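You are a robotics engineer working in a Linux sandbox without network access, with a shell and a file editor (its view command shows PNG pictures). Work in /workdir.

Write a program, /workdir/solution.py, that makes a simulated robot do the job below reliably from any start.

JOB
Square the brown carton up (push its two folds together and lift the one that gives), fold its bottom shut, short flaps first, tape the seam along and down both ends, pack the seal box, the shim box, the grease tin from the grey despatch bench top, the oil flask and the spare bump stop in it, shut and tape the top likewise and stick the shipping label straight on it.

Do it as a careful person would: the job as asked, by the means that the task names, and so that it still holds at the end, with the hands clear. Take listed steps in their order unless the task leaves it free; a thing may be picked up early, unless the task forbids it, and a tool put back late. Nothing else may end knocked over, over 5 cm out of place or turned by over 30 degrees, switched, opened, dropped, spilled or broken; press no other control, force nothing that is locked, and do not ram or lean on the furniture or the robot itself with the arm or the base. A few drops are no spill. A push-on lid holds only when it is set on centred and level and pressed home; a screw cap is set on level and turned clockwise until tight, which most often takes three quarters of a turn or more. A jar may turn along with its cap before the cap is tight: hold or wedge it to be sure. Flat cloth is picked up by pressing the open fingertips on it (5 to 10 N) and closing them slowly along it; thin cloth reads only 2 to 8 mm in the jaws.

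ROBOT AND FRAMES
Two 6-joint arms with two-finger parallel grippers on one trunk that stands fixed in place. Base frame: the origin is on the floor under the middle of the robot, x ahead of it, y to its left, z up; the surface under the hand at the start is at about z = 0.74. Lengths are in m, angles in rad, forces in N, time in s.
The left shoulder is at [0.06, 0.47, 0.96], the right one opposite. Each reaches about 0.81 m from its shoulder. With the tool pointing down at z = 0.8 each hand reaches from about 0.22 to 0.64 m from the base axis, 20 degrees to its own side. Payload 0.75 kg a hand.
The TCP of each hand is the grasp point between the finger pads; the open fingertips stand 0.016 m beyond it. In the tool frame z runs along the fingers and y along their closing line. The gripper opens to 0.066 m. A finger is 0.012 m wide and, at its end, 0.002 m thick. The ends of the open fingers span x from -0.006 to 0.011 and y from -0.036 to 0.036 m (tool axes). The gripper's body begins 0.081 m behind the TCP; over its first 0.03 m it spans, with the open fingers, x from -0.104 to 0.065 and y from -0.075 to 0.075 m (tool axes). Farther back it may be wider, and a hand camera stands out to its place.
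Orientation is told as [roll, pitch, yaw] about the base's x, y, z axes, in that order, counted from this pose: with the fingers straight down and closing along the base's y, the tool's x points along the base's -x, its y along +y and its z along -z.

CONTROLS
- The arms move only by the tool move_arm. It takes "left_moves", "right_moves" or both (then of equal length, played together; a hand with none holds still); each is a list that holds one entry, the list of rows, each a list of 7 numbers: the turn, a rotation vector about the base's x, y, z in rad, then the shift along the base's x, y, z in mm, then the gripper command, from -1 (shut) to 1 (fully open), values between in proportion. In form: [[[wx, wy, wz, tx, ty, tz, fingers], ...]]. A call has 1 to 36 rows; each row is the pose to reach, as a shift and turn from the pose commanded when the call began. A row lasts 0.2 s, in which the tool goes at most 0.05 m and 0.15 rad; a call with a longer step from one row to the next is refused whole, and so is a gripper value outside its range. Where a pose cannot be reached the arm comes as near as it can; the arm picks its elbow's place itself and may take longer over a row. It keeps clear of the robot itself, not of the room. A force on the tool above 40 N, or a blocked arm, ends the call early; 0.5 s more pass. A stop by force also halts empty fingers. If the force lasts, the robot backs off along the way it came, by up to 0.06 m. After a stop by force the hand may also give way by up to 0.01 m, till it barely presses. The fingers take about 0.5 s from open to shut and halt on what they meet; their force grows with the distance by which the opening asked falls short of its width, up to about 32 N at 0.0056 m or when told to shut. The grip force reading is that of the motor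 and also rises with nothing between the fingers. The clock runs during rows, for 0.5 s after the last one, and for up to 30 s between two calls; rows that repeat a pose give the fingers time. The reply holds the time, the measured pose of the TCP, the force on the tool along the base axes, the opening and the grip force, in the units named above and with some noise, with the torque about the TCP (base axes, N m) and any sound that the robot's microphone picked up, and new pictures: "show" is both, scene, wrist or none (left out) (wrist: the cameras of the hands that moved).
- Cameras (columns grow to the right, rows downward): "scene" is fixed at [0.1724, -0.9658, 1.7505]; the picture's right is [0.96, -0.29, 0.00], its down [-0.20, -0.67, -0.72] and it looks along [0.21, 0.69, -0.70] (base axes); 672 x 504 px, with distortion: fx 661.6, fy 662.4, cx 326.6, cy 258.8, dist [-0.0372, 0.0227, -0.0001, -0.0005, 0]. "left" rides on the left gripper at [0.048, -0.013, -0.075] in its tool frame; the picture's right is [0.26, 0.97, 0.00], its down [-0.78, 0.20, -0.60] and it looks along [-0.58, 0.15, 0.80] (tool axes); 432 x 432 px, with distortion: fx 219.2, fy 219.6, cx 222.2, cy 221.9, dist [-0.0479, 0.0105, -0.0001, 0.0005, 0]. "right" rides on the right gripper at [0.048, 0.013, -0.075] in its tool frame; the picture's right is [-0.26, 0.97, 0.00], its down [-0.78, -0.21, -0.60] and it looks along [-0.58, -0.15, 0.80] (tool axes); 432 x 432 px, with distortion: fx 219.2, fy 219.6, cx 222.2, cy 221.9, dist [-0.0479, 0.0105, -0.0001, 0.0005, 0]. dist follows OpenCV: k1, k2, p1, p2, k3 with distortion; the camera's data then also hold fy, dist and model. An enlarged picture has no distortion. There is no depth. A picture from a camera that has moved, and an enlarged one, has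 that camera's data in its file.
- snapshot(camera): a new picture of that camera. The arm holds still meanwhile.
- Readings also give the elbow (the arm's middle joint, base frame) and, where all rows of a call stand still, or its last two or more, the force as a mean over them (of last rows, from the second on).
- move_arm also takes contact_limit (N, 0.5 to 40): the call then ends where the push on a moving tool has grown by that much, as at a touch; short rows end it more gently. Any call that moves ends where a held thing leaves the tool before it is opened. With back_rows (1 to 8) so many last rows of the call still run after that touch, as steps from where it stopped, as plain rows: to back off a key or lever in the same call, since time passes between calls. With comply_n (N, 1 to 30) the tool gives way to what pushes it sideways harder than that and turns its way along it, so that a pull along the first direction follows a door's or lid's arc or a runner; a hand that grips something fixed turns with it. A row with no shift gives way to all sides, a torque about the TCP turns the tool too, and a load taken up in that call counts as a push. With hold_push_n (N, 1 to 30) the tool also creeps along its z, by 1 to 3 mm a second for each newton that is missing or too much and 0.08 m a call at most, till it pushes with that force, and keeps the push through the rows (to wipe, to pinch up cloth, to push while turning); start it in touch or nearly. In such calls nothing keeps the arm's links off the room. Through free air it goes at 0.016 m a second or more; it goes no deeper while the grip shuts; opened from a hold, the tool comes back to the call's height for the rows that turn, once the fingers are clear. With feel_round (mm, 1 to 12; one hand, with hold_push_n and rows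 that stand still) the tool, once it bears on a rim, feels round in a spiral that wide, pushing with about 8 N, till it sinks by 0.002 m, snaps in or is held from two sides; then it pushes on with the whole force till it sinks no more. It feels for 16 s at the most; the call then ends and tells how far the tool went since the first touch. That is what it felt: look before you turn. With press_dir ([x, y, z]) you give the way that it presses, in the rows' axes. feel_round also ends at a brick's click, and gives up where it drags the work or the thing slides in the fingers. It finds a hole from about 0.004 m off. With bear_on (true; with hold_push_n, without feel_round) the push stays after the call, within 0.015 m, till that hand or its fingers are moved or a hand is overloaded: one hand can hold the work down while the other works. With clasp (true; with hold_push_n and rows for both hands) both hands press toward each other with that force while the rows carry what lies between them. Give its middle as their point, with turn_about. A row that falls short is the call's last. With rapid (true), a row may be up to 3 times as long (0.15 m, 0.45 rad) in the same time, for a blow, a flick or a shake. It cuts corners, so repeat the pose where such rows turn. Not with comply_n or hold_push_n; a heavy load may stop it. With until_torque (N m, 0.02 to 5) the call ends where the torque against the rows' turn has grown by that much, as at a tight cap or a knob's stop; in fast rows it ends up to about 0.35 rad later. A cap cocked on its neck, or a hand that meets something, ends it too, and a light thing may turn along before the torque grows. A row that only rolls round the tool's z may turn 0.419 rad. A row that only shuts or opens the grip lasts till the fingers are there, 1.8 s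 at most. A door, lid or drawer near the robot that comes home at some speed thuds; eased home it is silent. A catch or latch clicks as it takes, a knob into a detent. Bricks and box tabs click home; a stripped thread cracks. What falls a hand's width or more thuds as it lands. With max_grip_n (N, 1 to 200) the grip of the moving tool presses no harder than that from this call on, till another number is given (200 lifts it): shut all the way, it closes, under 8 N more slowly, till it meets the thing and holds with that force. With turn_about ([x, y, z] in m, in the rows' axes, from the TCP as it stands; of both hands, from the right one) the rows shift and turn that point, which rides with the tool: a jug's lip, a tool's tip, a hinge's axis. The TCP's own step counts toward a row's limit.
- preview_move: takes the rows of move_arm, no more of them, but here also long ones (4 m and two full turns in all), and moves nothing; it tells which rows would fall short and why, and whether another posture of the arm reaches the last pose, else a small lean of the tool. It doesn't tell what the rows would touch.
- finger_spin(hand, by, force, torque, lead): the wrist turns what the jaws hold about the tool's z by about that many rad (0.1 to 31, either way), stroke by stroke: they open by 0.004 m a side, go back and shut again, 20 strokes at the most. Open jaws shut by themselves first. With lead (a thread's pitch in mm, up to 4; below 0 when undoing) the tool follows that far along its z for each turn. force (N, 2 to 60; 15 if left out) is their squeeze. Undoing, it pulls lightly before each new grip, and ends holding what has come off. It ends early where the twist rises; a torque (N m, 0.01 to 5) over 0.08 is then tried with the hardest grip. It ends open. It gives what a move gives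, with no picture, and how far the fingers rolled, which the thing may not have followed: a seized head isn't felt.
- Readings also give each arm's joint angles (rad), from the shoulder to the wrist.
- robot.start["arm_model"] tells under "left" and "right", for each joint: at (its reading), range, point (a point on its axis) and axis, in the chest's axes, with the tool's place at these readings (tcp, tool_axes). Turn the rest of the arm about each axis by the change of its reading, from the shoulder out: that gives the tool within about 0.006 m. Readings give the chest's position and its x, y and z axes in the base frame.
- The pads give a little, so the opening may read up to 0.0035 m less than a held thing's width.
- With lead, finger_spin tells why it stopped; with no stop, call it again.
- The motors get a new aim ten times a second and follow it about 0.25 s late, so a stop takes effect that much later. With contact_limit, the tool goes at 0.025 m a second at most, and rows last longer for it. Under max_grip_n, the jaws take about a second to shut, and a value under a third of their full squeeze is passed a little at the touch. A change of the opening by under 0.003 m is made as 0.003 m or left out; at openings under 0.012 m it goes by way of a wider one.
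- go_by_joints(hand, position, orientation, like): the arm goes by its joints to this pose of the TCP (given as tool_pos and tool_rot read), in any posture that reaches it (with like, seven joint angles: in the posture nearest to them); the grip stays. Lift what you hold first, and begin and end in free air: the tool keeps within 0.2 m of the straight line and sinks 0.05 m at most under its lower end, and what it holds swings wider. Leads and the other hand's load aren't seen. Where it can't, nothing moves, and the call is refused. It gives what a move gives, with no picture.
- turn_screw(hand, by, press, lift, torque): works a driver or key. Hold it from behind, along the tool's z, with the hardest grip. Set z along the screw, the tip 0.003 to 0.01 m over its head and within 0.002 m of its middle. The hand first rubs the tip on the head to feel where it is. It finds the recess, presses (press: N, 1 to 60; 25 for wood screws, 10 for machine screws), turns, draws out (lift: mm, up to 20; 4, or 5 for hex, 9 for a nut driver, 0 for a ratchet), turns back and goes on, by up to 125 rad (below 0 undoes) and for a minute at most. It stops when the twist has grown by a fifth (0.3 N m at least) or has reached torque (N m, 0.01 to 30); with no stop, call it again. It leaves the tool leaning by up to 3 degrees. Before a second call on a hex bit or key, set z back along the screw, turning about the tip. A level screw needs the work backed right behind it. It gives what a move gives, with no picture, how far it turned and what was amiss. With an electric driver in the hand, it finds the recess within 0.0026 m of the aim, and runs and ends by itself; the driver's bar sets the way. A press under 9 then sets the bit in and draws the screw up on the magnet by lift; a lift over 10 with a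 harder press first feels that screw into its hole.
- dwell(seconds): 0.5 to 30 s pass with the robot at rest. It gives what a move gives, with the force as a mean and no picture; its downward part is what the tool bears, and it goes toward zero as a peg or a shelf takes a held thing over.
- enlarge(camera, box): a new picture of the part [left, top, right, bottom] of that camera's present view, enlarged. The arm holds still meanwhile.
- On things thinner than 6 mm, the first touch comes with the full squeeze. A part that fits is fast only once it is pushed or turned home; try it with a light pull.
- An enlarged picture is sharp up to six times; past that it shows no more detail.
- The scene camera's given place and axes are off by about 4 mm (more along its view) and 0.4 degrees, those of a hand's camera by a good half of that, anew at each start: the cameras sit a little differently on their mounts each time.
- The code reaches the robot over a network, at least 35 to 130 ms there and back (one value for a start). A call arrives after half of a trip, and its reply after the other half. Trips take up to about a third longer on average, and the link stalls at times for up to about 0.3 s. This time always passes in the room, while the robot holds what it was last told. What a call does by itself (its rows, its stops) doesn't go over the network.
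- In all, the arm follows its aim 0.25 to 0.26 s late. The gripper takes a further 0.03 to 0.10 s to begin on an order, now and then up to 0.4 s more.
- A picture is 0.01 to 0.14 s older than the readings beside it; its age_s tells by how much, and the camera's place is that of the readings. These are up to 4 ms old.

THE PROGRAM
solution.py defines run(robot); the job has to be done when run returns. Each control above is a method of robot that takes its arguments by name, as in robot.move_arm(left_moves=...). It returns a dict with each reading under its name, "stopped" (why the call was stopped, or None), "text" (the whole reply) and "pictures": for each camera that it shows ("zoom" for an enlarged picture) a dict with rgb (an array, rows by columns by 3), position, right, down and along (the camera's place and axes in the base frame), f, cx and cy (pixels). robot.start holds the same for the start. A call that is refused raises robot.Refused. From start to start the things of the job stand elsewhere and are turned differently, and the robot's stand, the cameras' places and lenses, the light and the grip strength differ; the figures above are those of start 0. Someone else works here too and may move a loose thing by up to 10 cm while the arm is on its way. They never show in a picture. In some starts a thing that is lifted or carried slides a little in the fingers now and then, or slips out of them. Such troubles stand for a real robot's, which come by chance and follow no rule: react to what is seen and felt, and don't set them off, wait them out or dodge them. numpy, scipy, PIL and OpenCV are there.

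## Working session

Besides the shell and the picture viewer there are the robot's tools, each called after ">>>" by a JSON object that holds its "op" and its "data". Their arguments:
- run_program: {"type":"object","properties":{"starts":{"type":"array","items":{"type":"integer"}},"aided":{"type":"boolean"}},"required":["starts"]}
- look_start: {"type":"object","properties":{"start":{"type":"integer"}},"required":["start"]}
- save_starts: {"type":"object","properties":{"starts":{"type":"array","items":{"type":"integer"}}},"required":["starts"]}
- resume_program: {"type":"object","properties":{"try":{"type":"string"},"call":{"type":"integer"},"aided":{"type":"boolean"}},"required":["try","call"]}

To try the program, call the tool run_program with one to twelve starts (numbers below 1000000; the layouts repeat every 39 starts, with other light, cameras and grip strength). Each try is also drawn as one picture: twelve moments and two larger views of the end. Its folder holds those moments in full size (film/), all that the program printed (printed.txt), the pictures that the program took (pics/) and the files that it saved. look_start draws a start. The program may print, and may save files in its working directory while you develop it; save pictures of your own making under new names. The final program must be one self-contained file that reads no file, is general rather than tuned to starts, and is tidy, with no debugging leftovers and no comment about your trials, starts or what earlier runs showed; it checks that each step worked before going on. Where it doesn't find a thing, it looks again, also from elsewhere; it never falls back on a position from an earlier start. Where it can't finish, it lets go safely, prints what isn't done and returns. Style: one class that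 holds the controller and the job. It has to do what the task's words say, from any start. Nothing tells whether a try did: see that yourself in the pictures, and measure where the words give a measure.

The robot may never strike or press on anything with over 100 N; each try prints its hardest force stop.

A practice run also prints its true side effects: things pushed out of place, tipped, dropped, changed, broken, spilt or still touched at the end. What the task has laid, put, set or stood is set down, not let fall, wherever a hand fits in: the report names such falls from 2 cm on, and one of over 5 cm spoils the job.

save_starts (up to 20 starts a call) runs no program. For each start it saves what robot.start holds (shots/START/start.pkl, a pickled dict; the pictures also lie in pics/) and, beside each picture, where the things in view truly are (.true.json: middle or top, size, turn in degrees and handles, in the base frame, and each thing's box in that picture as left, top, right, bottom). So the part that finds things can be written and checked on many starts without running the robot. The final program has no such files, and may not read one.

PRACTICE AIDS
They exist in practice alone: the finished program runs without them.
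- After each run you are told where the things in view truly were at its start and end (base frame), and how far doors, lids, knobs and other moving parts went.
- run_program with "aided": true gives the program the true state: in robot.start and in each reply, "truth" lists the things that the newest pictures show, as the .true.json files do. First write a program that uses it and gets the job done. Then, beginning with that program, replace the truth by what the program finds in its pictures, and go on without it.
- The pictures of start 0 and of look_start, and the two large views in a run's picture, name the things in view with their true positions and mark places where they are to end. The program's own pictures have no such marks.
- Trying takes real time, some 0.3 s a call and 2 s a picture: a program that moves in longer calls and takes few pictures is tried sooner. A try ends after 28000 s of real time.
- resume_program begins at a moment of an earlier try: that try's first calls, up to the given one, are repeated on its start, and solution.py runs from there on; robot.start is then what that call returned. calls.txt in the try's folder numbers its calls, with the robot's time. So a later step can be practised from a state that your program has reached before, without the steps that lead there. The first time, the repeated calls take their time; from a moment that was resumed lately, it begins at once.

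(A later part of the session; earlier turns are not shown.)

```bash
cd /workdir; cat src/f_carton.py
```

```text
    # ------------------------------------------------------------ squaring the carton

    def left_fold(self):
        return self.carton @ inverse(lying(np.eye(4), self.corner))

    def drag_way(self):
        """The flat carton's way to the place for squaring: turning early or late, as keeps it clear of things."""
        middle = pose([(LENGTH + WIDTH) / 2, 0, 0])
        start = self.left_fold() @ middle
        change = difference(start, self.fold_place @ middle)
        ways = [[nudged(start, change * np.repeat([share**early, share ** (1 / early)], 3)) @ inverse(middle)
                 for share in np.linspace(0, 1, 9)] for early in (1, 2, 0.5)]

        def crowding(way):
            points = np.concatenate([carton_points(lying(fold, 0), 0) for fold in way])
            return sum(np.maximum(0.015 - block_gap(self.blocks[name], points), 0).sum() for name in ("tape gun", "label", "board"))

        return min(ways, key=crowding)

    def drag(self):
        """Slides the flat carton to the place for squaring, with both hands if the left one reaches it."""
        for allowed in (0.015, 0.015, 0.02, 0.035):
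            if np.abs(difference(self.left_fold(), self.fold_place) * [1, 1, 0, 0, 0, 0.2]).max() < allowed:
                return
            way, spots = self.drag_way(), {"left": 0.07, "right": 0.33}
            if room("left", [on_blank("left", fold, 0.07, z) for fold in way for z in (0.04, 0)]) < 0.1:
                spots = {"right": 0.21}
                self.withdraw("left")
            self.travel(grip={hand: 1 for hand in spots}, **{hand: on_blank(hand, way[0], x, 0.04) for hand, x in spots.items()})
            paths, press = {hand: [on_blank(hand, fold, x, 0.002) for fold in way] for hand, x in spots.items()}, {"hold_push_n": 4}
            self.move(speed=0.05, free=spots, **{hand: shifted(path[0], 0.006 * Z) for hand, path in paths.items()})
            self.move(speed=0.015, rest=10, options=press, **{hand: path[0] for hand, path in paths.items()})
            self.move(speed=0.06, spin=0.3, options=press, **{hand: path[1:] for hand, path in paths.items()})
            self.move(free=spots, **{hand: self.raised(hand, 0.06) for hand in spots})
            self.note_carton(lying(way[-1], self.corner), self.corner, self.flaps)
            self.locate(corner=0.02, flaps=0.01)
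        raise Trouble("the flat carton could not be slid to its place")

    def open_blank(self, extra):
        """Pushes the two folds together and lifts the right one, until the walls stay a little open."""
        fold, steep, flat = self.left_fold(), 73 * DEG, 51 * DEG

        def wide(z):
            return dict(left=at_left_fold(fold, -0.012, z, steep), right=at_right_fold(fold, 0, -0.012, z + 0.0015))

        self.travel(grip={"left": 1, "right": 1}, **wide(0.06))
        self.move(free=SIDE, **wide(0.008))
        self.settle(*SIDE)
        self.move(speed=0.015, **wide(0))
        self.move(speed=0.03, left=at_left_fold(fold, 0.01, -0.001, steep), right=at_right_fold(fold, 0, 0.012 + extra, 0.0015))
        for degrees, push in zip((6, 12, 20, 30, 45, 60, 75), (0.018, 0.022, 0.022, 0.022, 0.012, 0.008, 0.008)):
            self.move(speed=0.05, left=at_left_fold(fold, 0.008, -0.001, np.interp(degrees, [30, 70], [steep, flat])),
                      right=at_right_fold(fold, degrees * DEG, push + extra * (degrees < 40), -0.002))
        self.move(speed=0.1, left=at_left_fold(fold, 0.002, 0, flat), right=at_right_fold(fold, 25 * DEG, 0))
        self.move(speed=0.1, free=SIDE, left=at_left_fold(fold, -0.02, 0.03, flat), right=at_right_fold(fold, 25 * DEG, -0.04, 0.02))
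        self.note_carton(lying(fold, 18 * DEG), 18 * DEG, self.flaps)
        self.locate(corner=0.2, flaps=0.02)

    def overbend(self):
        """Pushes the walls over, well past square, so that they spring back to about square."""
        fold, rest, dip = self.left_fold(), self.corner / DEG, 51 * DEG

        def arc(start, end):
            return [hooked(fold, degrees * DEG, np.interp(degrees, [70, 95, 137], [0.006, 0.004, 0]),
                           np.interp(degrees, [30, 70, 88], [0.003, 0, -0.012])) for degrees in np.linspace(start, end, 8)[1:]]

        self.travel(grip={"left": 1, "right": 1}, left=at_left_fold(fold, -0.02, 0.04, dip), right=hooked(fold, self.corner, -0.02, 0.05))
        self.move(free=SIDE, left=at_left_fold(fold, -0.012, 0.008, dip), right=hooked(fold, self.corner, -0.02))
        self.move(speed=0.015, left=[at_left_fold(fold, x, 0, dip) for x in (-0.008, 0.002)],
                  right=[hooked(fold, self.corner, push) for push in (-0.01, 0.004)])
        self.move(speed=0.08, right=arc(rest, 92))
        self.move(free=["left"], left=[at_left_fold(fold, x, z, dip) for x, z in ((-0.02, 0.008), (-0.07, 0.08), (-0.14, 0.18))])
        self.move(speed=0.06, rest=4, right=arc(92, 137))
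        self.move(speed=0.08, right=[hooked(fold, degrees * DEG, 0, np.interp(degrees, [90, 137], [0.012, -0.004]))
                                     for degrees in np.linspace(130, 90, 7)])
        self.move(free=["right"], right=hooked(fold, 90 * DEG, -0.05, 0.07))
        self.note_carton(lying(fold, 78 * DEG), 78 * DEG, self.flaps)
        self.locate(corner=0.25, flaps=0.02)

    def square(self):
        for extra in (0, 0.002, 0.005, 0.008, 0.01):
            if self.corner < 10 * DEG:
                self.drag()
                self.open_blank(extra)
            if 10 * DEG <= self.corner < 68 * DEG:
                self.overbend()
            if self.corner >= 68 * DEG:
                return
        raise Trouble("the carton does not stay square")

    # ------------------------------------------------------------ carrying the carton between both hands

    def clasping(self, hand, way, spot):
        """The hand's roll and tilts along the carton's way that keep it best within reach and clear of things."""
        tilts, best = np.arange(-63, 64, 7) * DEG, (np.inf,)
        blocks = [block for name, block in self.blocks.items() if name != "carton"]
        for roll in (1, -1):
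            costs, paths, before = np.zeros(len(tilts)), [[] for _ in tilts], None
            for k, frame in enumerate(way):
                gap = 0.025 if k in (0, len(way) - 1) else 0.0
                joints, margins = map(np.array, zip(*[joints_for(hand, at_end_wall(hand, frame, spot, tilt, gap, roll)) for tilt in tilts]))
                middles, radii = map(np.array, zip(*[arm_balls(hand, angles) for angles in joints]))
                clear = np.min([block_gap(block, middles) - radii for block in blocks], axis=(0, 2))
                own = block_gap(carton_block(frame, np.pi / 2, self.flaps), middles + gap * SIDE[hand] * frame[:3, 0]) - radii
                steps = np.zeros((len(tilts), len(tilts))) if before is None else ((joints[:, None] - before) ** 2).sum(axis=2)
                steps = steps**2 + costs + 20 * (tilts[:, None] - tilts) ** 2
                costs = steps.min(axis=1) + 100 * np.maximum(0.3 - margins, 0) ** 2 + 2e4 * np.maximum(0.025 - clear, 0) ** 2
                costs += 0.05 * tilts**4
                costs += 5e4 * np.maximum(0.006 - own[radii > 0.015].reshape(len(tilts), -1).min(axis=1), 0) ** 2
                paths, before = [paths[j] + [tilt] for j, tilt in zip(steps.argmin(axis=1), tilts)], joints
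            best = min(best, (costs.min(), roll, paths[costs.argmin()]))
        return best[1:]

    def carry(self, way, spot, force):
        """Clasps the carton between both hands by its end walls and takes it along the way."""
        grips = {hand: self.clasping(hand, way, spot) for hand in SIDE}
        skew, clasp = 1 / np.tan(self.corner), dict(hold_push_n=force, clasp=True)

        def hands(part, gap=0.0):
            return {hand: np.array([at_end_wall(hand, frame, spot + skew * spot[1] * X, tilt, gap + 0.002 + 0.033 * abs(skew), roll)
                                    for frame, tilt in zip(way, tilts)])[part] for hand, (roll, tilts) in grips.items()}

        def check():
            span = np.linalg.norm(apply(self.tool("left"), FINGERTIP) - apply(self.tool("right"), FINGERTIP))
            if abs(span - LENGTH - 0.015) > 0.025:
                raise Trouble("the carton is not between the hands")

        self.travel(grip={"left": 1, "right": 1}, **hands(0, 0.022))
        self.move(free=SIDE, **hands(0, 0.008))
        self.move(speed=0.02, rest=0, **hands(0))
        self.move(rest=15, options=clasp, **hands(0))
        check()
        self.move(speed=0.1, spin=0.5, rest=0, options=clasp, **hands(slice(1, -1)))
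        self.move(speed=0.02, options=clasp, **hands(-1))
        check()
        self.move(speed=0.06, free=SIDE, **hands(-1, 0.03))

    def stand_up(self):
        """Stands the squared carton on its top flaps."""
        way, spot = standing_up(self.carton)
        self.carry(way, spot, 6)
        self.note_carton(way[-1], (self.corner + np.pi / 2) / 2, self.flaps)
        self.locate(corner=0.15)

    def shift(self, place, force):
        """Takes the standing carton to a place on the bench, unless it is there."""
        for _ in range(3):
            place = shifted(place, (self.carton[2, 3] - place[2, 3]) * Z)
            if np.abs(difference(self.carton, place) * [1, 1, 0, 0, 0, 0.15]).max() < 0.018:
                return
            self.carry(*shifting(self.carton, place), force)
            self.note_carton(place, self.corner, self.flaps)
            self.locate()
        raise Trouble("the carton could not be set at its place")

    def turn_over(self):
        """Turns the carton from its open flaps onto its taped bottom."""
        if self.flaps[0] > 1:
            self.carry(*turning_over(self.carton, self.pack_place), 4)
            self.note_carton(self.pack_place, np.pi / 2, np.r_[OPEN, SHUT])
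        self.locate(corner=0.03, flaps=0.1)
        self.shift(self.pack_place, 4)

    # ------------------------------------------------------------ folding the flaps

    def fold_short_flaps(self):
        """Presses both short flaps far down into the carton, so that they spring back to about level."""
        begin = min(self.flaps[1], self.flaps[3], 60 * DEG) / DEG

        def hands(angles, press=0.0):
            return {hand: [on_short_flap(hand, self.carton, degrees, press) for degrees in angles] for hand in SIDE}

        self.travel(grip={"left": 1, "right": 1}, **{hand: path[0] for hand, path in hands([begin], -0.025).items()})
        self.move(free=SIDE, **hands([begin], -0.012))
        self.move(speed=0.06, rest=20, **hands(np.linspace(begin, 155, 16)))
        self.move(speed=0.08, **hands(np.linspace(145, 70, 7)))
        self.move(free=SIDE, **{hand: self.raised(hand, 0.08) for hand in SIDE})
        self.flaps[[1, 3]] = 84 * DEG
        self.locate(flaps=[0.05, 0.1, 0.05, 0.1])

    def fold_long_flaps(self):
        """Folds both long flaps down and leaves the left hand holding them."""
        carton, begin = self.carton, min(self.flaps[0], self.flaps[2]) / DEG

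        def hands(angles, press):
            return {hand: [on_long_flap(hand, carton, degrees, press) for degrees in angles] for hand in SIDE}

        self.travel(grip={"left": 1, "right": -1}, **{hand: path[0] for hand, path in hands([begin], -0.025).items()})
        self.move(free=SIDE, **hands([begin], -0.012))
        self.move(speed=0.035, **hands(np.linspace(begin, 90, 10), 0.004))
        self.move(speed=0.03, left=on_long_flap("left", carton, 90, 0.012))
        self.move(free=["right"], right=[self.back_off("right", 0.04), shifted(self.back_off("right", 0.1), 0.03 * Z)])
        self.flaps[[0, 2]] = 45 * DEG
        if (self.tool("left") - on_long_flap("left", carton, 90))[2, 3] > 0.012:
            raise Trouble("the long flaps do not lie flat")
        self.note_carton(carton, self.corner, np.r_[SHUT, self.flaps[4:]])
```

```bash
cd /workdir; cat src/g_tape.py src/h_job.py
```

```text
    # ------------------------------------------------------------ taping

    def take_gun(self):
        def choose(place):
            blocks = self.around("tape gun")
            return max((gun_grasp(lean) for lean in (40, 35, 30, 25, 20)), key=lambda grasp: self.merit("right", place @ grasp, blocks))

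        self.spot("tape gun")
        self.pick("tape gun", "right", choose, 200)
        self.gun_picked = self.places["tape gun"] @ inverse(self.held["right"][1])
        if not self.holds("right"):
            self.release("right", 0.02)
            raise Trouble("the tape gun was not gripped")
        self.move(speed=0.08, free=["right"], right=self.raised("right", 0.2))
        self.held["right"] = "tape gun", inverse(gun_grasp(52, -0.043, 0.022))

    def return_gun(self):
        """Lays the tape gun back; its head comes down first and turns it level in the fingers."""
        self.travel(right=leaned("right", shifted(self.gun_picked, 0.12 * Z)))
        self.move(free=["right"], right=shifted(self.gun_picked, 0.06 * Z))
        self.move(speed=0.03, right=self.gun_picked)
        self.held["right"] = "tape gun", inverse(self.gun_picked) @ self.places["tape gun"]
        self.release("right", 0.022)
        self.move(free=["right"], right=[self.back_off("right", 0.025), shifted(self.back_off("right", 0.025), 0.12 * Z)])

    def roll(self, *stations, speed=0.04):
        """Takes the gun's roller through stations (x, z, dip, push along x, push along z) of the carton; gives where it got to."""
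        gun = self.held["right"][1]
        self.move(speed=speed, right=[pressed("right", gun_frame(self.carton, x + 0.001 * along, z + 0.0005 * up, dip) @ inverse(gun),
                                              self.carton[:3, :3] @ [along, 0, up], apply(gun, ROLLER))
                                      for x, z, dip, along, up in stations])
        return apply(inverse(self.carton) @ self.tool("right") @ gun, ROLLER)

    def run_tape(self):
        """Rolls the tape up the far end, along the seam and down the near end, and cuts it there."""
        carton, wall, top = self.carton, LENGTH / 2 + CARD + 0.012, ON_END + 0.012
        self.move(speed=0.04, left=on_long_flap("left", carton, 90, 0.028))
        self.travel(right=gun_frame(carton, wall + 0.025, top + 0.05, 90) @ inverse(self.held["right"][1]))
        self.roll((wall + 0.018, 0, 90, 0, 0), speed=0.08)
        self.rest_free(["right"])
        self.roll((wall + 0.005, 0, 90, 0, 0), (wall, 0, 90, -5, 0), speed=0.025)
        self.roll((wall, 0.04, 90, -5.5, 0), (wall - 0.003, top - 0.005, 88, -4.5, 0), (0.1, top, 85, -1, -9), (0.04, top, 80, -1, -9))
        lifted = on_long_flap("left", carton, 90, -0.012)
        self.move(speed=0.06, free=["left"], left=[lifted, shifted(lifted, carton[:3, :3] @ [-0.02, 0, 0.028])])
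        self.move(free=["left"], left=beside_seam(carton, -0.025))
        self.move(speed=0.05, left=beside_seam(carton, 0.024))
        level = self.roll((-0.03, top, 60, -1, -8), (-0.08, top, 36, -1, -8), (-0.1, top, 35, -1, -8))[2]
        for x in np.arange(-0.12, -0.165, -0.005):
            x, _, z = self.roll((x, top, 35, -1, -7), speed=0.03)
            if z < level - 0.01:
                break
        self.roll((x, 0.038, 35, 1.5, 0), (x + 0.003, 0.036, 35, 7, 0), speed=0.03)
        self.roll((x + 0.003, 0, 35, 7, 0))
        self.roll((x + 0.003, 0, 56, 4, 0))
        self.roll((-0.16, 0, 56, 0, 0), (-0.17, 0.12, 56, 0, 0), speed=0.06)
        self.rest_free(["right"])
        self.move(speed=0.06, free=["left"], left=[beside_seam(carton, -0.012), beside_seam(carton, -0.012) @ pose(-0.08 * Z)])

    def shut(self):
        """Folds the carton's upper end shut, short flaps first, and tapes it."""
        self.fold_short_flaps()
        self.fold_long_flaps()
        self.take_gun()
        self.sight_gun()
        self.run_tape()
        self.return_gun()
        self.locate(corner=0.03, flaps=0.02)

    # ------------------------------------------------------------ packing and labelling

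    def pack(self, name):
        """Sets an item down at its place in the carton."""

        def choose(place):
            for grasp in self.packing_grasps(name, place):
                return grasp
            raise Trouble(f"the {name} cannot be gripped for packing")

        self.spot(name)
        if not self.packing_grasps(name, self.places[name]):
            self.park(name)
        self.take_item(name, "left", choose)
        target = in_slot(self.carton, name, self.held["left"][1])
        over = [shifted(target, 0.12 * Z), leaned("left", shifted(target, 0.22 * Z))]
        self.travel(left=over[1])
        self.move(free=["left"], speed=0.1, left=over[0])
        self.settle("left")
        self.move(speed=0.06, left=shifted(target, 0.015 * Z))
        self.move(speed=0.02, left=target)
        if not self.holds("left"):
            raise Trouble(f"the {name} slipped out")
        self.release("left")
        del self.blocks[name]
        self.move(free=["left"], speed=0.08, left=over)

    def take_label(self):
        label = self.spot("label")
        self.travel(grip={"left": -0.3}, left=at_label(label, 0.04))
        self.settle("left")
        self.move(speed=0.05, free=["left"], left=at_label(label))
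        self.settle("left")
        self.move(grip={"left": -1}, rest=5, options={"max_grip_n": 200})
        self.move(speed=0.04, left=[at_label(label, 0.01, 0.02), at_label(label, 0.03, 0.08)])
        self.move(free=["left"], left=at_label(label, 0.05, 0.2))

    def stick_label(self):
        """Lays the label lengthwise on the carton's top and presses it on."""
        carton = self.carton
        self.travel(left=laying_label(carton, -0.021, 0.14))
        self.move(free=["left"], left=laying_label(carton, -0.021, 0.09))
        self.settle("left")
        self.move(speed=0.04, left=[laying_label(carton, x, z) for x, z in ((-0.021, 0.06), (-0.029, 0.04), (-0.036, 0.02), (-0.039, 0.008))])
        self.travel(grip={"right": -1}, right=dabbing(carton, 0.04, 0, 0.03))
        self.move(speed=0.025, right=dabbing(carton, 0.04, 0, -0.008))
        self.move(grip={"left": -0.7}, rest=3)
        self.move(speed=0.03, left=laying_label(carton, -0.065, 0.014))
        self.move(free=["left"], left=laying_label(carton, -0.12, 0.06))
        for x, y in ((0, 0), (-0.04, 0), (-0.04, 0.022), (0.04, 0.022), (0.04, -0.022), (-0.04, -0.022)):
            self.move(speed=0.06, free=["right"], right=[shifted(self.goal["right"], 0.025 * Z), dabbing(carton, x, y, 0.012)])
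            self.move(speed=0.025, right=dabbing(carton, x, y, -0.008))
        self.move(free=["right"], right=self.raised("right", 0.08))

    # ------------------------------------------------------------ the job

    def recover(self, trouble):
        """Gets both hands free and empty after a step went wrong."""
        print("Trying again:", trouble)
        for hand in SIDE:
            if hand in self.held and not self.holds(hand):
                del self.held[hand]
            start = self.goal[hand] if hand in self.held else self.back_off(hand, 0.015)
            self.move(speed=0.06, free=[hand], **{hand: [start, leaned(hand, shifted(start, 0.06 * Z))]})
        for hand, (name, _) in list(self.held.items()):
            if name == "tape gun":
                self.return_gun()
            else:
                self.set_down(hand, self.places[name])

    def attempt(self, step, *arguments):
        """Does a step, and begins it anew if it goes wrong."""
        for _ in range(2):
            try:
                return step(*arguments)
            except Trouble as trouble:
                self.recover(trouble)
        return step(*arguments)

    def prepare(self):
        self.survey()
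        self.plan()

    def to_work_place(self, force):
        self.locate()
        self.shift(self.work_place, force)

    def label(self):
        self.take_label()
        self.stick_label()

    def steps(self):
        return [("survey", self.prepare), ("clear", self.clear_bench), ("square", self.square), ("stand", self.stand_up),
                ("place1", self.to_work_place, 3), ("bottom", self.shut), ("turn", self.turn_over),
                *[(name.split()[0], self.pack, name) for name in SLOTS],
                ("place2", self.to_work_place, 7), ("top", self.shut), ("label", self.label)]
```

```bash
cd /workdir; cat src/d_look.py; cat dev/lab.py
```

```text
    # ------------------------------------------------------------ looking

    def picture(self, camera, box=None):
        """A view through a camera, with the parts that the arms hide marked as not known."""
        if box is None:
            reply = self.call("snapshot", camera=camera)
        else:
            reply = self.call("enlarge", camera=camera, box=[int(edge) for edge in box])
        picture = next(iter(reply["pictures"].values()))
        lens, rgb = straighten(picture)
        view = dict(lens=lens, camera=camera, mount=camera_pose(picture))
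        if camera in SIDE:
            view.update(joints=self.joints(camera), mount=inverse(self.reading(camera)) @ view["mount"])
        eye, hidden = self.eye(view), np.zeros(rgb.shape[:2], np.uint8)
        grey = bench_colour(view, eye, rgb)
        self.grey[camera] = self.grey[camera] if grey is None else grey
        view.update(colour_maps(rgb / self.grey[camera]))
        for hand in SIDE:
            middles, radii = arm_balls(hand, self.joints(hand))
            for middle, radius in zip(middles, radii):
                depth = (middle - eye[:3, 3]) @ eye[:3, 2]
                if depth > 0.02 and (hand != camera or radius < 0.03 and depth < 0.11):
                    size = (radius + (0.004 if hand == camera else 0.015)) / depth * view["lens"][0, 0]
                    cv2.circle(hidden, np.clip(project(view, eye, middle), -9000, 9000).astype(int).tolist(), int(size), 1, -1)
        hidden &= view["value"] < 0.7
        view["known"] = 1 - cv2.dilate(hidden, np.ones((5, 5))).astype(np.float32)
        return view

    def eye(self, view, errors=None):
        """Where the view's camera truly was."""
        camera = view["camera"]
        errors = (errors or self.errors)[camera]
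        mount = nudged(view["mount"], errors[12:])
        return true_pose(camera, errors, view["joints"]) @ mount if camera in SIDE else mount

    def above(self, views, names, height, low, high, step):
        return from_above(views, [self.eye(view) for view in views], names, height, low, high, step)

    def facing(self, hand, place, target, roll=0.0):
        """Tool pose with the hand's camera at place and target in the part of its picture that the fingers leave free."""
        mount = self.mount[hand]
        sight = axes(mount[:3, :3] @ [0, -0.4, 1], X)
        home = unit((shoulder(hand) - place) * [1, 1, 0])
        turn = axes(np.asarray(target) - place, rot(Z * roll) @ home - 0.3 * Z) @ sight.T
        return pose(place - turn @ mount[:3, 3], turn)

    def viewpoints(self, hand, target, places, rolls=(0, 0.6, -0.6, 1.2, -1.2), other=None):
        """Those poses for a look at target from these places that the arm can take in free air."""
        other = self.aim[OTHER[hand]] if other is None else joints_for(OTHER[hand], other)[0]
        for place in places:
            for roll in rolls:
                frame = self.facing(hand, np.array(place, float), target, roll)
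                joints, margin = joints_for(hand, frame)
                if margin > 0.12 and self.clearance(hand, joints, other) > 0.035:
                    yield frame

    def look(self, hand, target, places):
        """A view of target from the first of these places that the hand can get to, as a list."""
        for frame in self.viewpoints(hand, target, places):
            self.travel(**{hand: frame})
            return [self.picture(hand)]
        return []

    def withdraw(self, *hands):
        """Takes hands up and to their own sides."""
        self.travel(**{hand: pose([0.26, 0.36 * SIDE[hand] - 0.12, 1.06], TOOL_DOWN) for hand in hands})

    def overview(self):
        """Views that together show the whole bench."""
        views = []
        for hand, targets in (("right", [(0.42, -0.6), (0.48, -0.22)]), ("left", [(0.36, -0.04), (0.55, 0.2), (0.32, 0.28)])):
            for x, y in targets:
                places = [(x - back, y + SIDE[hand] * 0.04, z) for back in (0.06, 0.1, 0.15) for z in (1.14, 1.2)]
                views += self.look(hand, [x, y, TABLE], places)
            self.withdraw(hand)
        return views + [self.picture("scene")]

    def views_of(self, target, hands, turn=0.0):
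        """Views of target by these hands, each from its own side, and by the scene camera."""
        frames = {}
        for hand in hands:
            way = bearing(shoulder(hand) - target) + SIDE[hand] * turn
            places = [target + out * heading(way + aside) + up * Z
                      for out, up in ((0.25, 0.29), (0.29, 0.26), (0.19, 0.35)) for aside in (0, 0.4, -0.4)]
            for frame in islice(self.viewpoints(hand, target, places, other=frames.get(OTHER[hand])), 1):
                frames[hand] = frame
        if frames:
            self.travel(**frames)
        return [self.picture(camera) for camera in [*frames, "scene"]]

    def calibrate(self, views):
        """Finds the flat carton and, from views of it in many postures, how the arms and cameras truly stand."""
        views = list(views)
        maps, grid, _ = self.above(views, ["card"], TABLE + 0.007, (0.05, -0.75), (0.8, 0.25), 0.005)
        score, fold = match(maps, grid, BLANK, np.arange(-170, -9, 4) * DEG)
        if score < 0.4:
            raise Trouble("the flat carton was not found")
        middle, fold = fold[:3, 3], fold @ pose([-(LENGTH + WIDTH) / 2, 0, -0.007])
        chance = np.random.default_rng(0)
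        for hand in ("right", "left"):
            places = middle + chance.uniform([-0.28, -0.3, 0.22], [0.06, 0.36, 0.42], (150, 3))
            frames = list(self.viewpoints(hand, middle, places, (-1.3, -0.6, 0, 0.6, 1.3)))
            postures = np.array([joints_for(hand, frame)[0] for frame in frames]) * [2, 2, 2, 1, 1, 0.7]
            nearest, chosen = np.linalg.norm(postures - postures.mean(axis=0), axis=1), []
            for _ in range(7):
                chosen.append(nearest.argmax())
                nearest = np.minimum(nearest, np.linalg.norm(postures - postures[chosen[-1]], axis=1))
            for k in sorted(chosen, key=lambda k: postures[k, 5]):
                self.travel(**{hand: frames[k]})
                views.append(self.picture(hand))
            self.withdraw(hand)

        def errors(x):
            return {"left": x[4:22], "right": x[22:40], "scene": np.r_[np.zeros(12), x[40:]]}

        def scene(x):
            corner = 2 * DEG + x[3]
            return carton_panels(lying(slid(fold, x), corner), corner), [self.eye(view, errors(x)) for view in views]

        arm = [0.012] * 3 + [0.05] * 3 + [0.007] * 3 + [0.01] * 3 + [0.003] * 3 + [0.005] * 3
        spread = [0.05, 0.05, 0.2, 0.004] + arm + arm + [0.005] * 3 + [0.007] * 3
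        x, share = fit_outline(views, scene, spread, (0.06, 0.04, 0.02, 0.01, 0.005, 0.003, 0.002))
        if share < 0.5:
            raise Trouble("the cameras' views of the flat carton do not agree")
        self.errors = errors(x)
        self.goal = {hand: self.tool(hand) for hand in SIDE}
        self.note_carton(lying(slid(fold, x), 2 * DEG), 2 * DEG, np.zeros(8))

    def note_carton(self, frame, corner, flaps):
        self.carton, self.corner, self.flaps = grounded(frame, corner, flaps), corner, np.array(flaps)
        self.blocks["carton"] = carton_block(self.carton, corner, flaps)

    def locate(self, hands=SIDE, corner=0.1, flaps=0.05):
        """Looks where the carton is and how it is folded. Corner and flaps tell how unsure these angles are."""
        spread = np.r_[0.03, 0.03, 0.15, corner, np.broadcast_to(flaps, 4)]
        for turn in (0, 0.6, -0.5):
            views = self.views_of(self.carton[:3, 3], hands, turn)
            eyes = [self.eye(view) for view in views]
            worth = [(view["card"] + view["tape"] - 0.5) * view["known"] * (np.linalg.norm((eye - self.carton)[:3, 3]) / view["lens"][0, 0]) ** 2
                     for view, eye in zip(views, eyes)]

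            def state(x):
                angles = self.corner + x[3], self.flaps + np.r_[x[4:], np.zeros(4)]
                return grounded(slid(self.carton, x), *angles), *angles

            def cover(x):
                boxes = carton_panels(*state(x))
                return sum(cv2.sumElems(part * silhouette(view, eye, boxes))[0] for view, eye, part in zip(views, eyes, worth))

            starts = [np.zeros(8), search(cover, spread * (1 + 3 * abs(turn)))]
            fits = [fit_outline(views, lambda x: (carton_panels(*state(x)), eyes), spread, (0.02, 0.01, 0.005, 0.003), start)
                    for start in starts]
            x, share = max(fits, key=lambda fit: fit[1])
            if share > 0.45:
                self.note_carton(*state(x))
                return share
        raise Trouble("the carton was not found in the shape that it should have")

    def find(self, name, views, low, high, step, angles):
        """Where a thing stands on the bench within these bounds, or None."""
        length, width, height, pattern = THINGS[name]
        maps, grid, _ = self.above(views, {part[0] for part in pattern}, TABLE + height, low, high, step)
        score, frame = match(maps, grid, pattern, [0] if length == width else angles)
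        return shifted(frame, -height * Z) if score > 0.52 else None

    def find_near(self, name, views, place, within=0.13, degrees=180):
        """Finds a thing near a place and heading, first roughly and then closely, and notes where it is."""
        size, angles = THINGS[name][0] + 0.02, bearing(place[:, 0]) + np.arange(-degrees, degrees + 1, 10) * DEG
        place = self.find(name, views, place[:2, 3] - size - within, place[:2, 3] + size + within, 0.003, angles)
        if place is not None:
            angles = bearing(place[:, 0]) + np.arange(-10, 10.1) * DEG
            place = self.find(name, views, place[:2, 3] - size, place[:2, 3] + size, 0.0012, angles)
        if place is not None:
            self.places[name], self.blocks[name] = place, thing_block(name, place)
        return place

    def spot(self, name):
        """Looks for a thing from close by where it was last, then from elsewhere, then all over the bench."""
        if name in self.places:
            target = apply(self.places[name], THINGS[name][2] * Z)
            hand = min(SIDE, key=lambda hand: np.linalg.norm(target - shoulder(hand)) - 0.03 * SIDE[hand])
            way = bearing(shoulder(hand) - target)
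            for aside, height in ((0, 0.25), (1.2, 0.32), (-1.2, 0.32)):
                places = [target + out * heading(way + aside) + height * Z for out in (0.04, 0.08, 0.12, 0.17, 0.22)]
                if self.find_near(name, self.look(hand, target, places), self.places[name]) is not None:
                    return self.places[name]
        if self.find_near(name, self.overview(), pose([0.45, -0.55 if name == "tape gun" else 0, TABLE]), 0.45) is None:
            raise Trouble(f"the {name} was not found")
        return self.places[name]
"""dev wrapper round src/*: logging, truth, checkpoints"""
from scipy.optimize import least_squares
import glob,pickle,os,sys,json,time
for _f in sorted(glob.glob('/workdir/src/*.py')):
    if os.path.basename(_f)[0] in 'ab': exec(compile(open(_f).read(),_f,'exec'))
_fs=[f for f in sorted(glob.glob('/workdir/src/*.py')) if os.path.basename(f)[0] not in 'abz']
_t=''.join(open(f).read() for f in _fs); open('/workdir/tmp/_cls.py','w').write(_t); exec(compile(_t,'/workdir/tmp/_cls.py','exec'))
np.set_printoptions(precision=3,suppress=True,linewidth=200)
WALLS=('front','right','back','left')
NOSAVE=('robot','out','views','raw')
class Lab(Packer):
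    def __init__(s,robot,resume=None):
        s.robot=robot; s.out=open('log.txt','w'); s.views=[]
        if resume:
            s.__dict__.update(pickle.load(open(glob.glob(f'/workdir/runs/{resume[0]}*/ck_{resume[1]}.pkl')[0],'rb'))); s.state.update(robot.start); return
        super().__init__(robot); s.n=0; s.truth={}; s.true_flaps=np.zeros(8); s.take(robot.start)
    def dry(s): return 'Fake' in str(s.robot)
    def p(s,*a): print(f'[{s.n} {s.state.get("time_s"):.0f}]',*a,file=s.out,flush=True)
    def take(s,r):
        s.fresh={t['name'].replace('brown carton ','').replace('brown ',''):t for t in r.get('truth',[]) or []}; s.truth.update(s.fresh)
    def call(s,name,**k):
        r=super().call(name,**k); s.n+=1; s.take(r); s.raw=r
        ex=[l[:160] for l in r['text'].split('\n') if not l.startswith(('time_s','left_','right_','chest','left joints','right joints','taken','stops so')) and name!='enlarge']
        if ex: s.p('text',ex)
        return r
    def picture(s,camera,box=None):
        v=super().picture(camera,box); v['n']=s.n
        s.views.append(dict(n=s.n,camera=camera,box=box,picture=next(iter(s.raw['pictures'].values())),state={k:a for k,a in s.state.items() if k not in('pictures','text','truth')},truth=s.fresh,tag=getattr(s,'tag',''))); return v
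    def st(s,*a,hands=SIDE):
        s.p(*a,*[f"{h[0].upper()} {s.tool(h)[:3,3]} e{((s.tool(h)-s.goal[h])[:3,3]*1e3).round(0)} F{np.round(s.state[h+'_force']).astype(int)} o{s.state[h+'_opening']:.4f}" for h in hands])
    def true_carton(s):
        """frame with z to the bottom flaps, corner angle, flaps (bottom, top)"""
        T=s.truth; th=[T[w]['now'] if w!='back wall' else 180-T[w]['now'] for w in('left wall','right wall','back wall') if w in T]; th=np.mean(th)*DEG if th else np.pi/2
        names=['carton','right wall','back wall','left wall']+[f'{w} {e} flap' for e in('bottom','top') for w in WALLS]
        for k,n in enumerate(names[4:]):
            if n in T: s.true_flaps[k]=T[n]['now']*DEG
        M=carton_panels(np.eye(4),th,s.true_flaps)[0]; K=[k for k,n in enumerate(names) if n in T]
        if len(K)<3: return None,th,s.true_flaps
        A=M[K]; B=np.array([T[names[k]]['centre'] for k in K]); R=Rotation.align_vectors(B-B.mean(0),A-A.mean(0))[0].as_matrix()
        return pose(B.mean(0)-R@A.mean(0),R),th,s.true_flaps.copy()
    def tell(s,tag='',cams=('scene',)):
        if cams: s.truth={}
        for c in cams: s.picture(c)
        C,th,f=s.true_carton(); T=s.truth; fl=' '.join(e[0]+'['+' '.join(f"{T[f'{w} {e} flap']['now']:.0f}" if f'{w} {e} flap' in T else '?' for w in WALLS)+']' for e in('bottom','top'))
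        s.p(tag,*(() if C is None else ('TRUE',C[:3,3],f'{bearing(C[:3,0])/DEG:.1f}','z',C[:3,2].round(2))),f'th{th/DEG:.0f}',fl); return C,th,f
    def ck(s,name):
        s.call('dwell',seconds=0.5); d={k:v for k,v in s.__dict__.items() if k not in NOSAVE}; d['state']={k:v for k,v in s.state.items() if k!='pictures'}
        pickle.dump(d,open(f'ck_{name}.pkl','wb')); s.p('CK',name,s.n)
    def save(s): pickle.dump(dict(views=s.views,**{k:v for k,v in s.__dict__.items() if k in('errors','grey','mount','fold')}),open('views.pkl','wb'))
class Replay(Lab):
    """offline access to the pictures of a run"""
    def __init__(s,run):
        s.dir=glob.glob(f'/workdir/runs/{run}')[0]; d=pickle.load(open(s.dir+'/views.pkl','rb')); s.saved=d.pop('views'); s.__dict__.update(d); s.n=0; s.out=sys.stdout; s.truth={}; s.true_flaps=np.zeros(8)
        for v in s.saved: s.truth.update(v['truth'])
    def call(s,name,**k): return dict(pictures={'x':s.cur['picture']})
    def get(s,v):
        s.cur=v; s.state=v['state']; w=Packer.picture(s,v['camera']); w.update(n=v['n'],raw=v,tag=v['tag'],level=s.grey[v['camera']]); return w
def rgb_of(view):
    p=view['raw']['picture']; L=view['lens']
    return cv2.undistort(p['rgb'],L+np.diag([0,p['fy']-p['f'],0]),np.array(p['dist'],float),None,L) if 'dist' in p else p['rgb'].copy()
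def sheet(ims,cols,path='/workdir/tmp/m1.png',scale=1.):
    ims=[cv2.resize(i,None,fx=scale,fy=scale,interpolation=cv2.INTER_AREA) for i in ims]
    h=max(i.shape[0] for i in ims); w=max(i.shape[1] for i in ims); M=np.zeros((h*-(-len(ims)//cols),w*cols,3),np.uint8)
    for k,i in enumerate(ims): M[k//cols*h:k//cols*h+i.shape[0],k%cols*w:k%cols*w+i.shape[1]]=i if i.ndim==3 else i[...,None]
    cv2.imwrite(path,M[...,::-1])
def overlay(s,view,boxes):
    im=rgb_of(view); im[view['known']<.5]=im[view['known']<.5]//2+np.uint8([0,0,70])
    if boxes is not None:
        w,sp,px,n=outline(view,s.eye(view),boxes); o=warm_edges(view,px,n,2.)
        for u,k in zip(px,o): cv2.circle(im,np.round(u).astype(int).tolist(),1,(0,255,0) if np.isfinite(k) else (255,0,255),-1)
    return im
```

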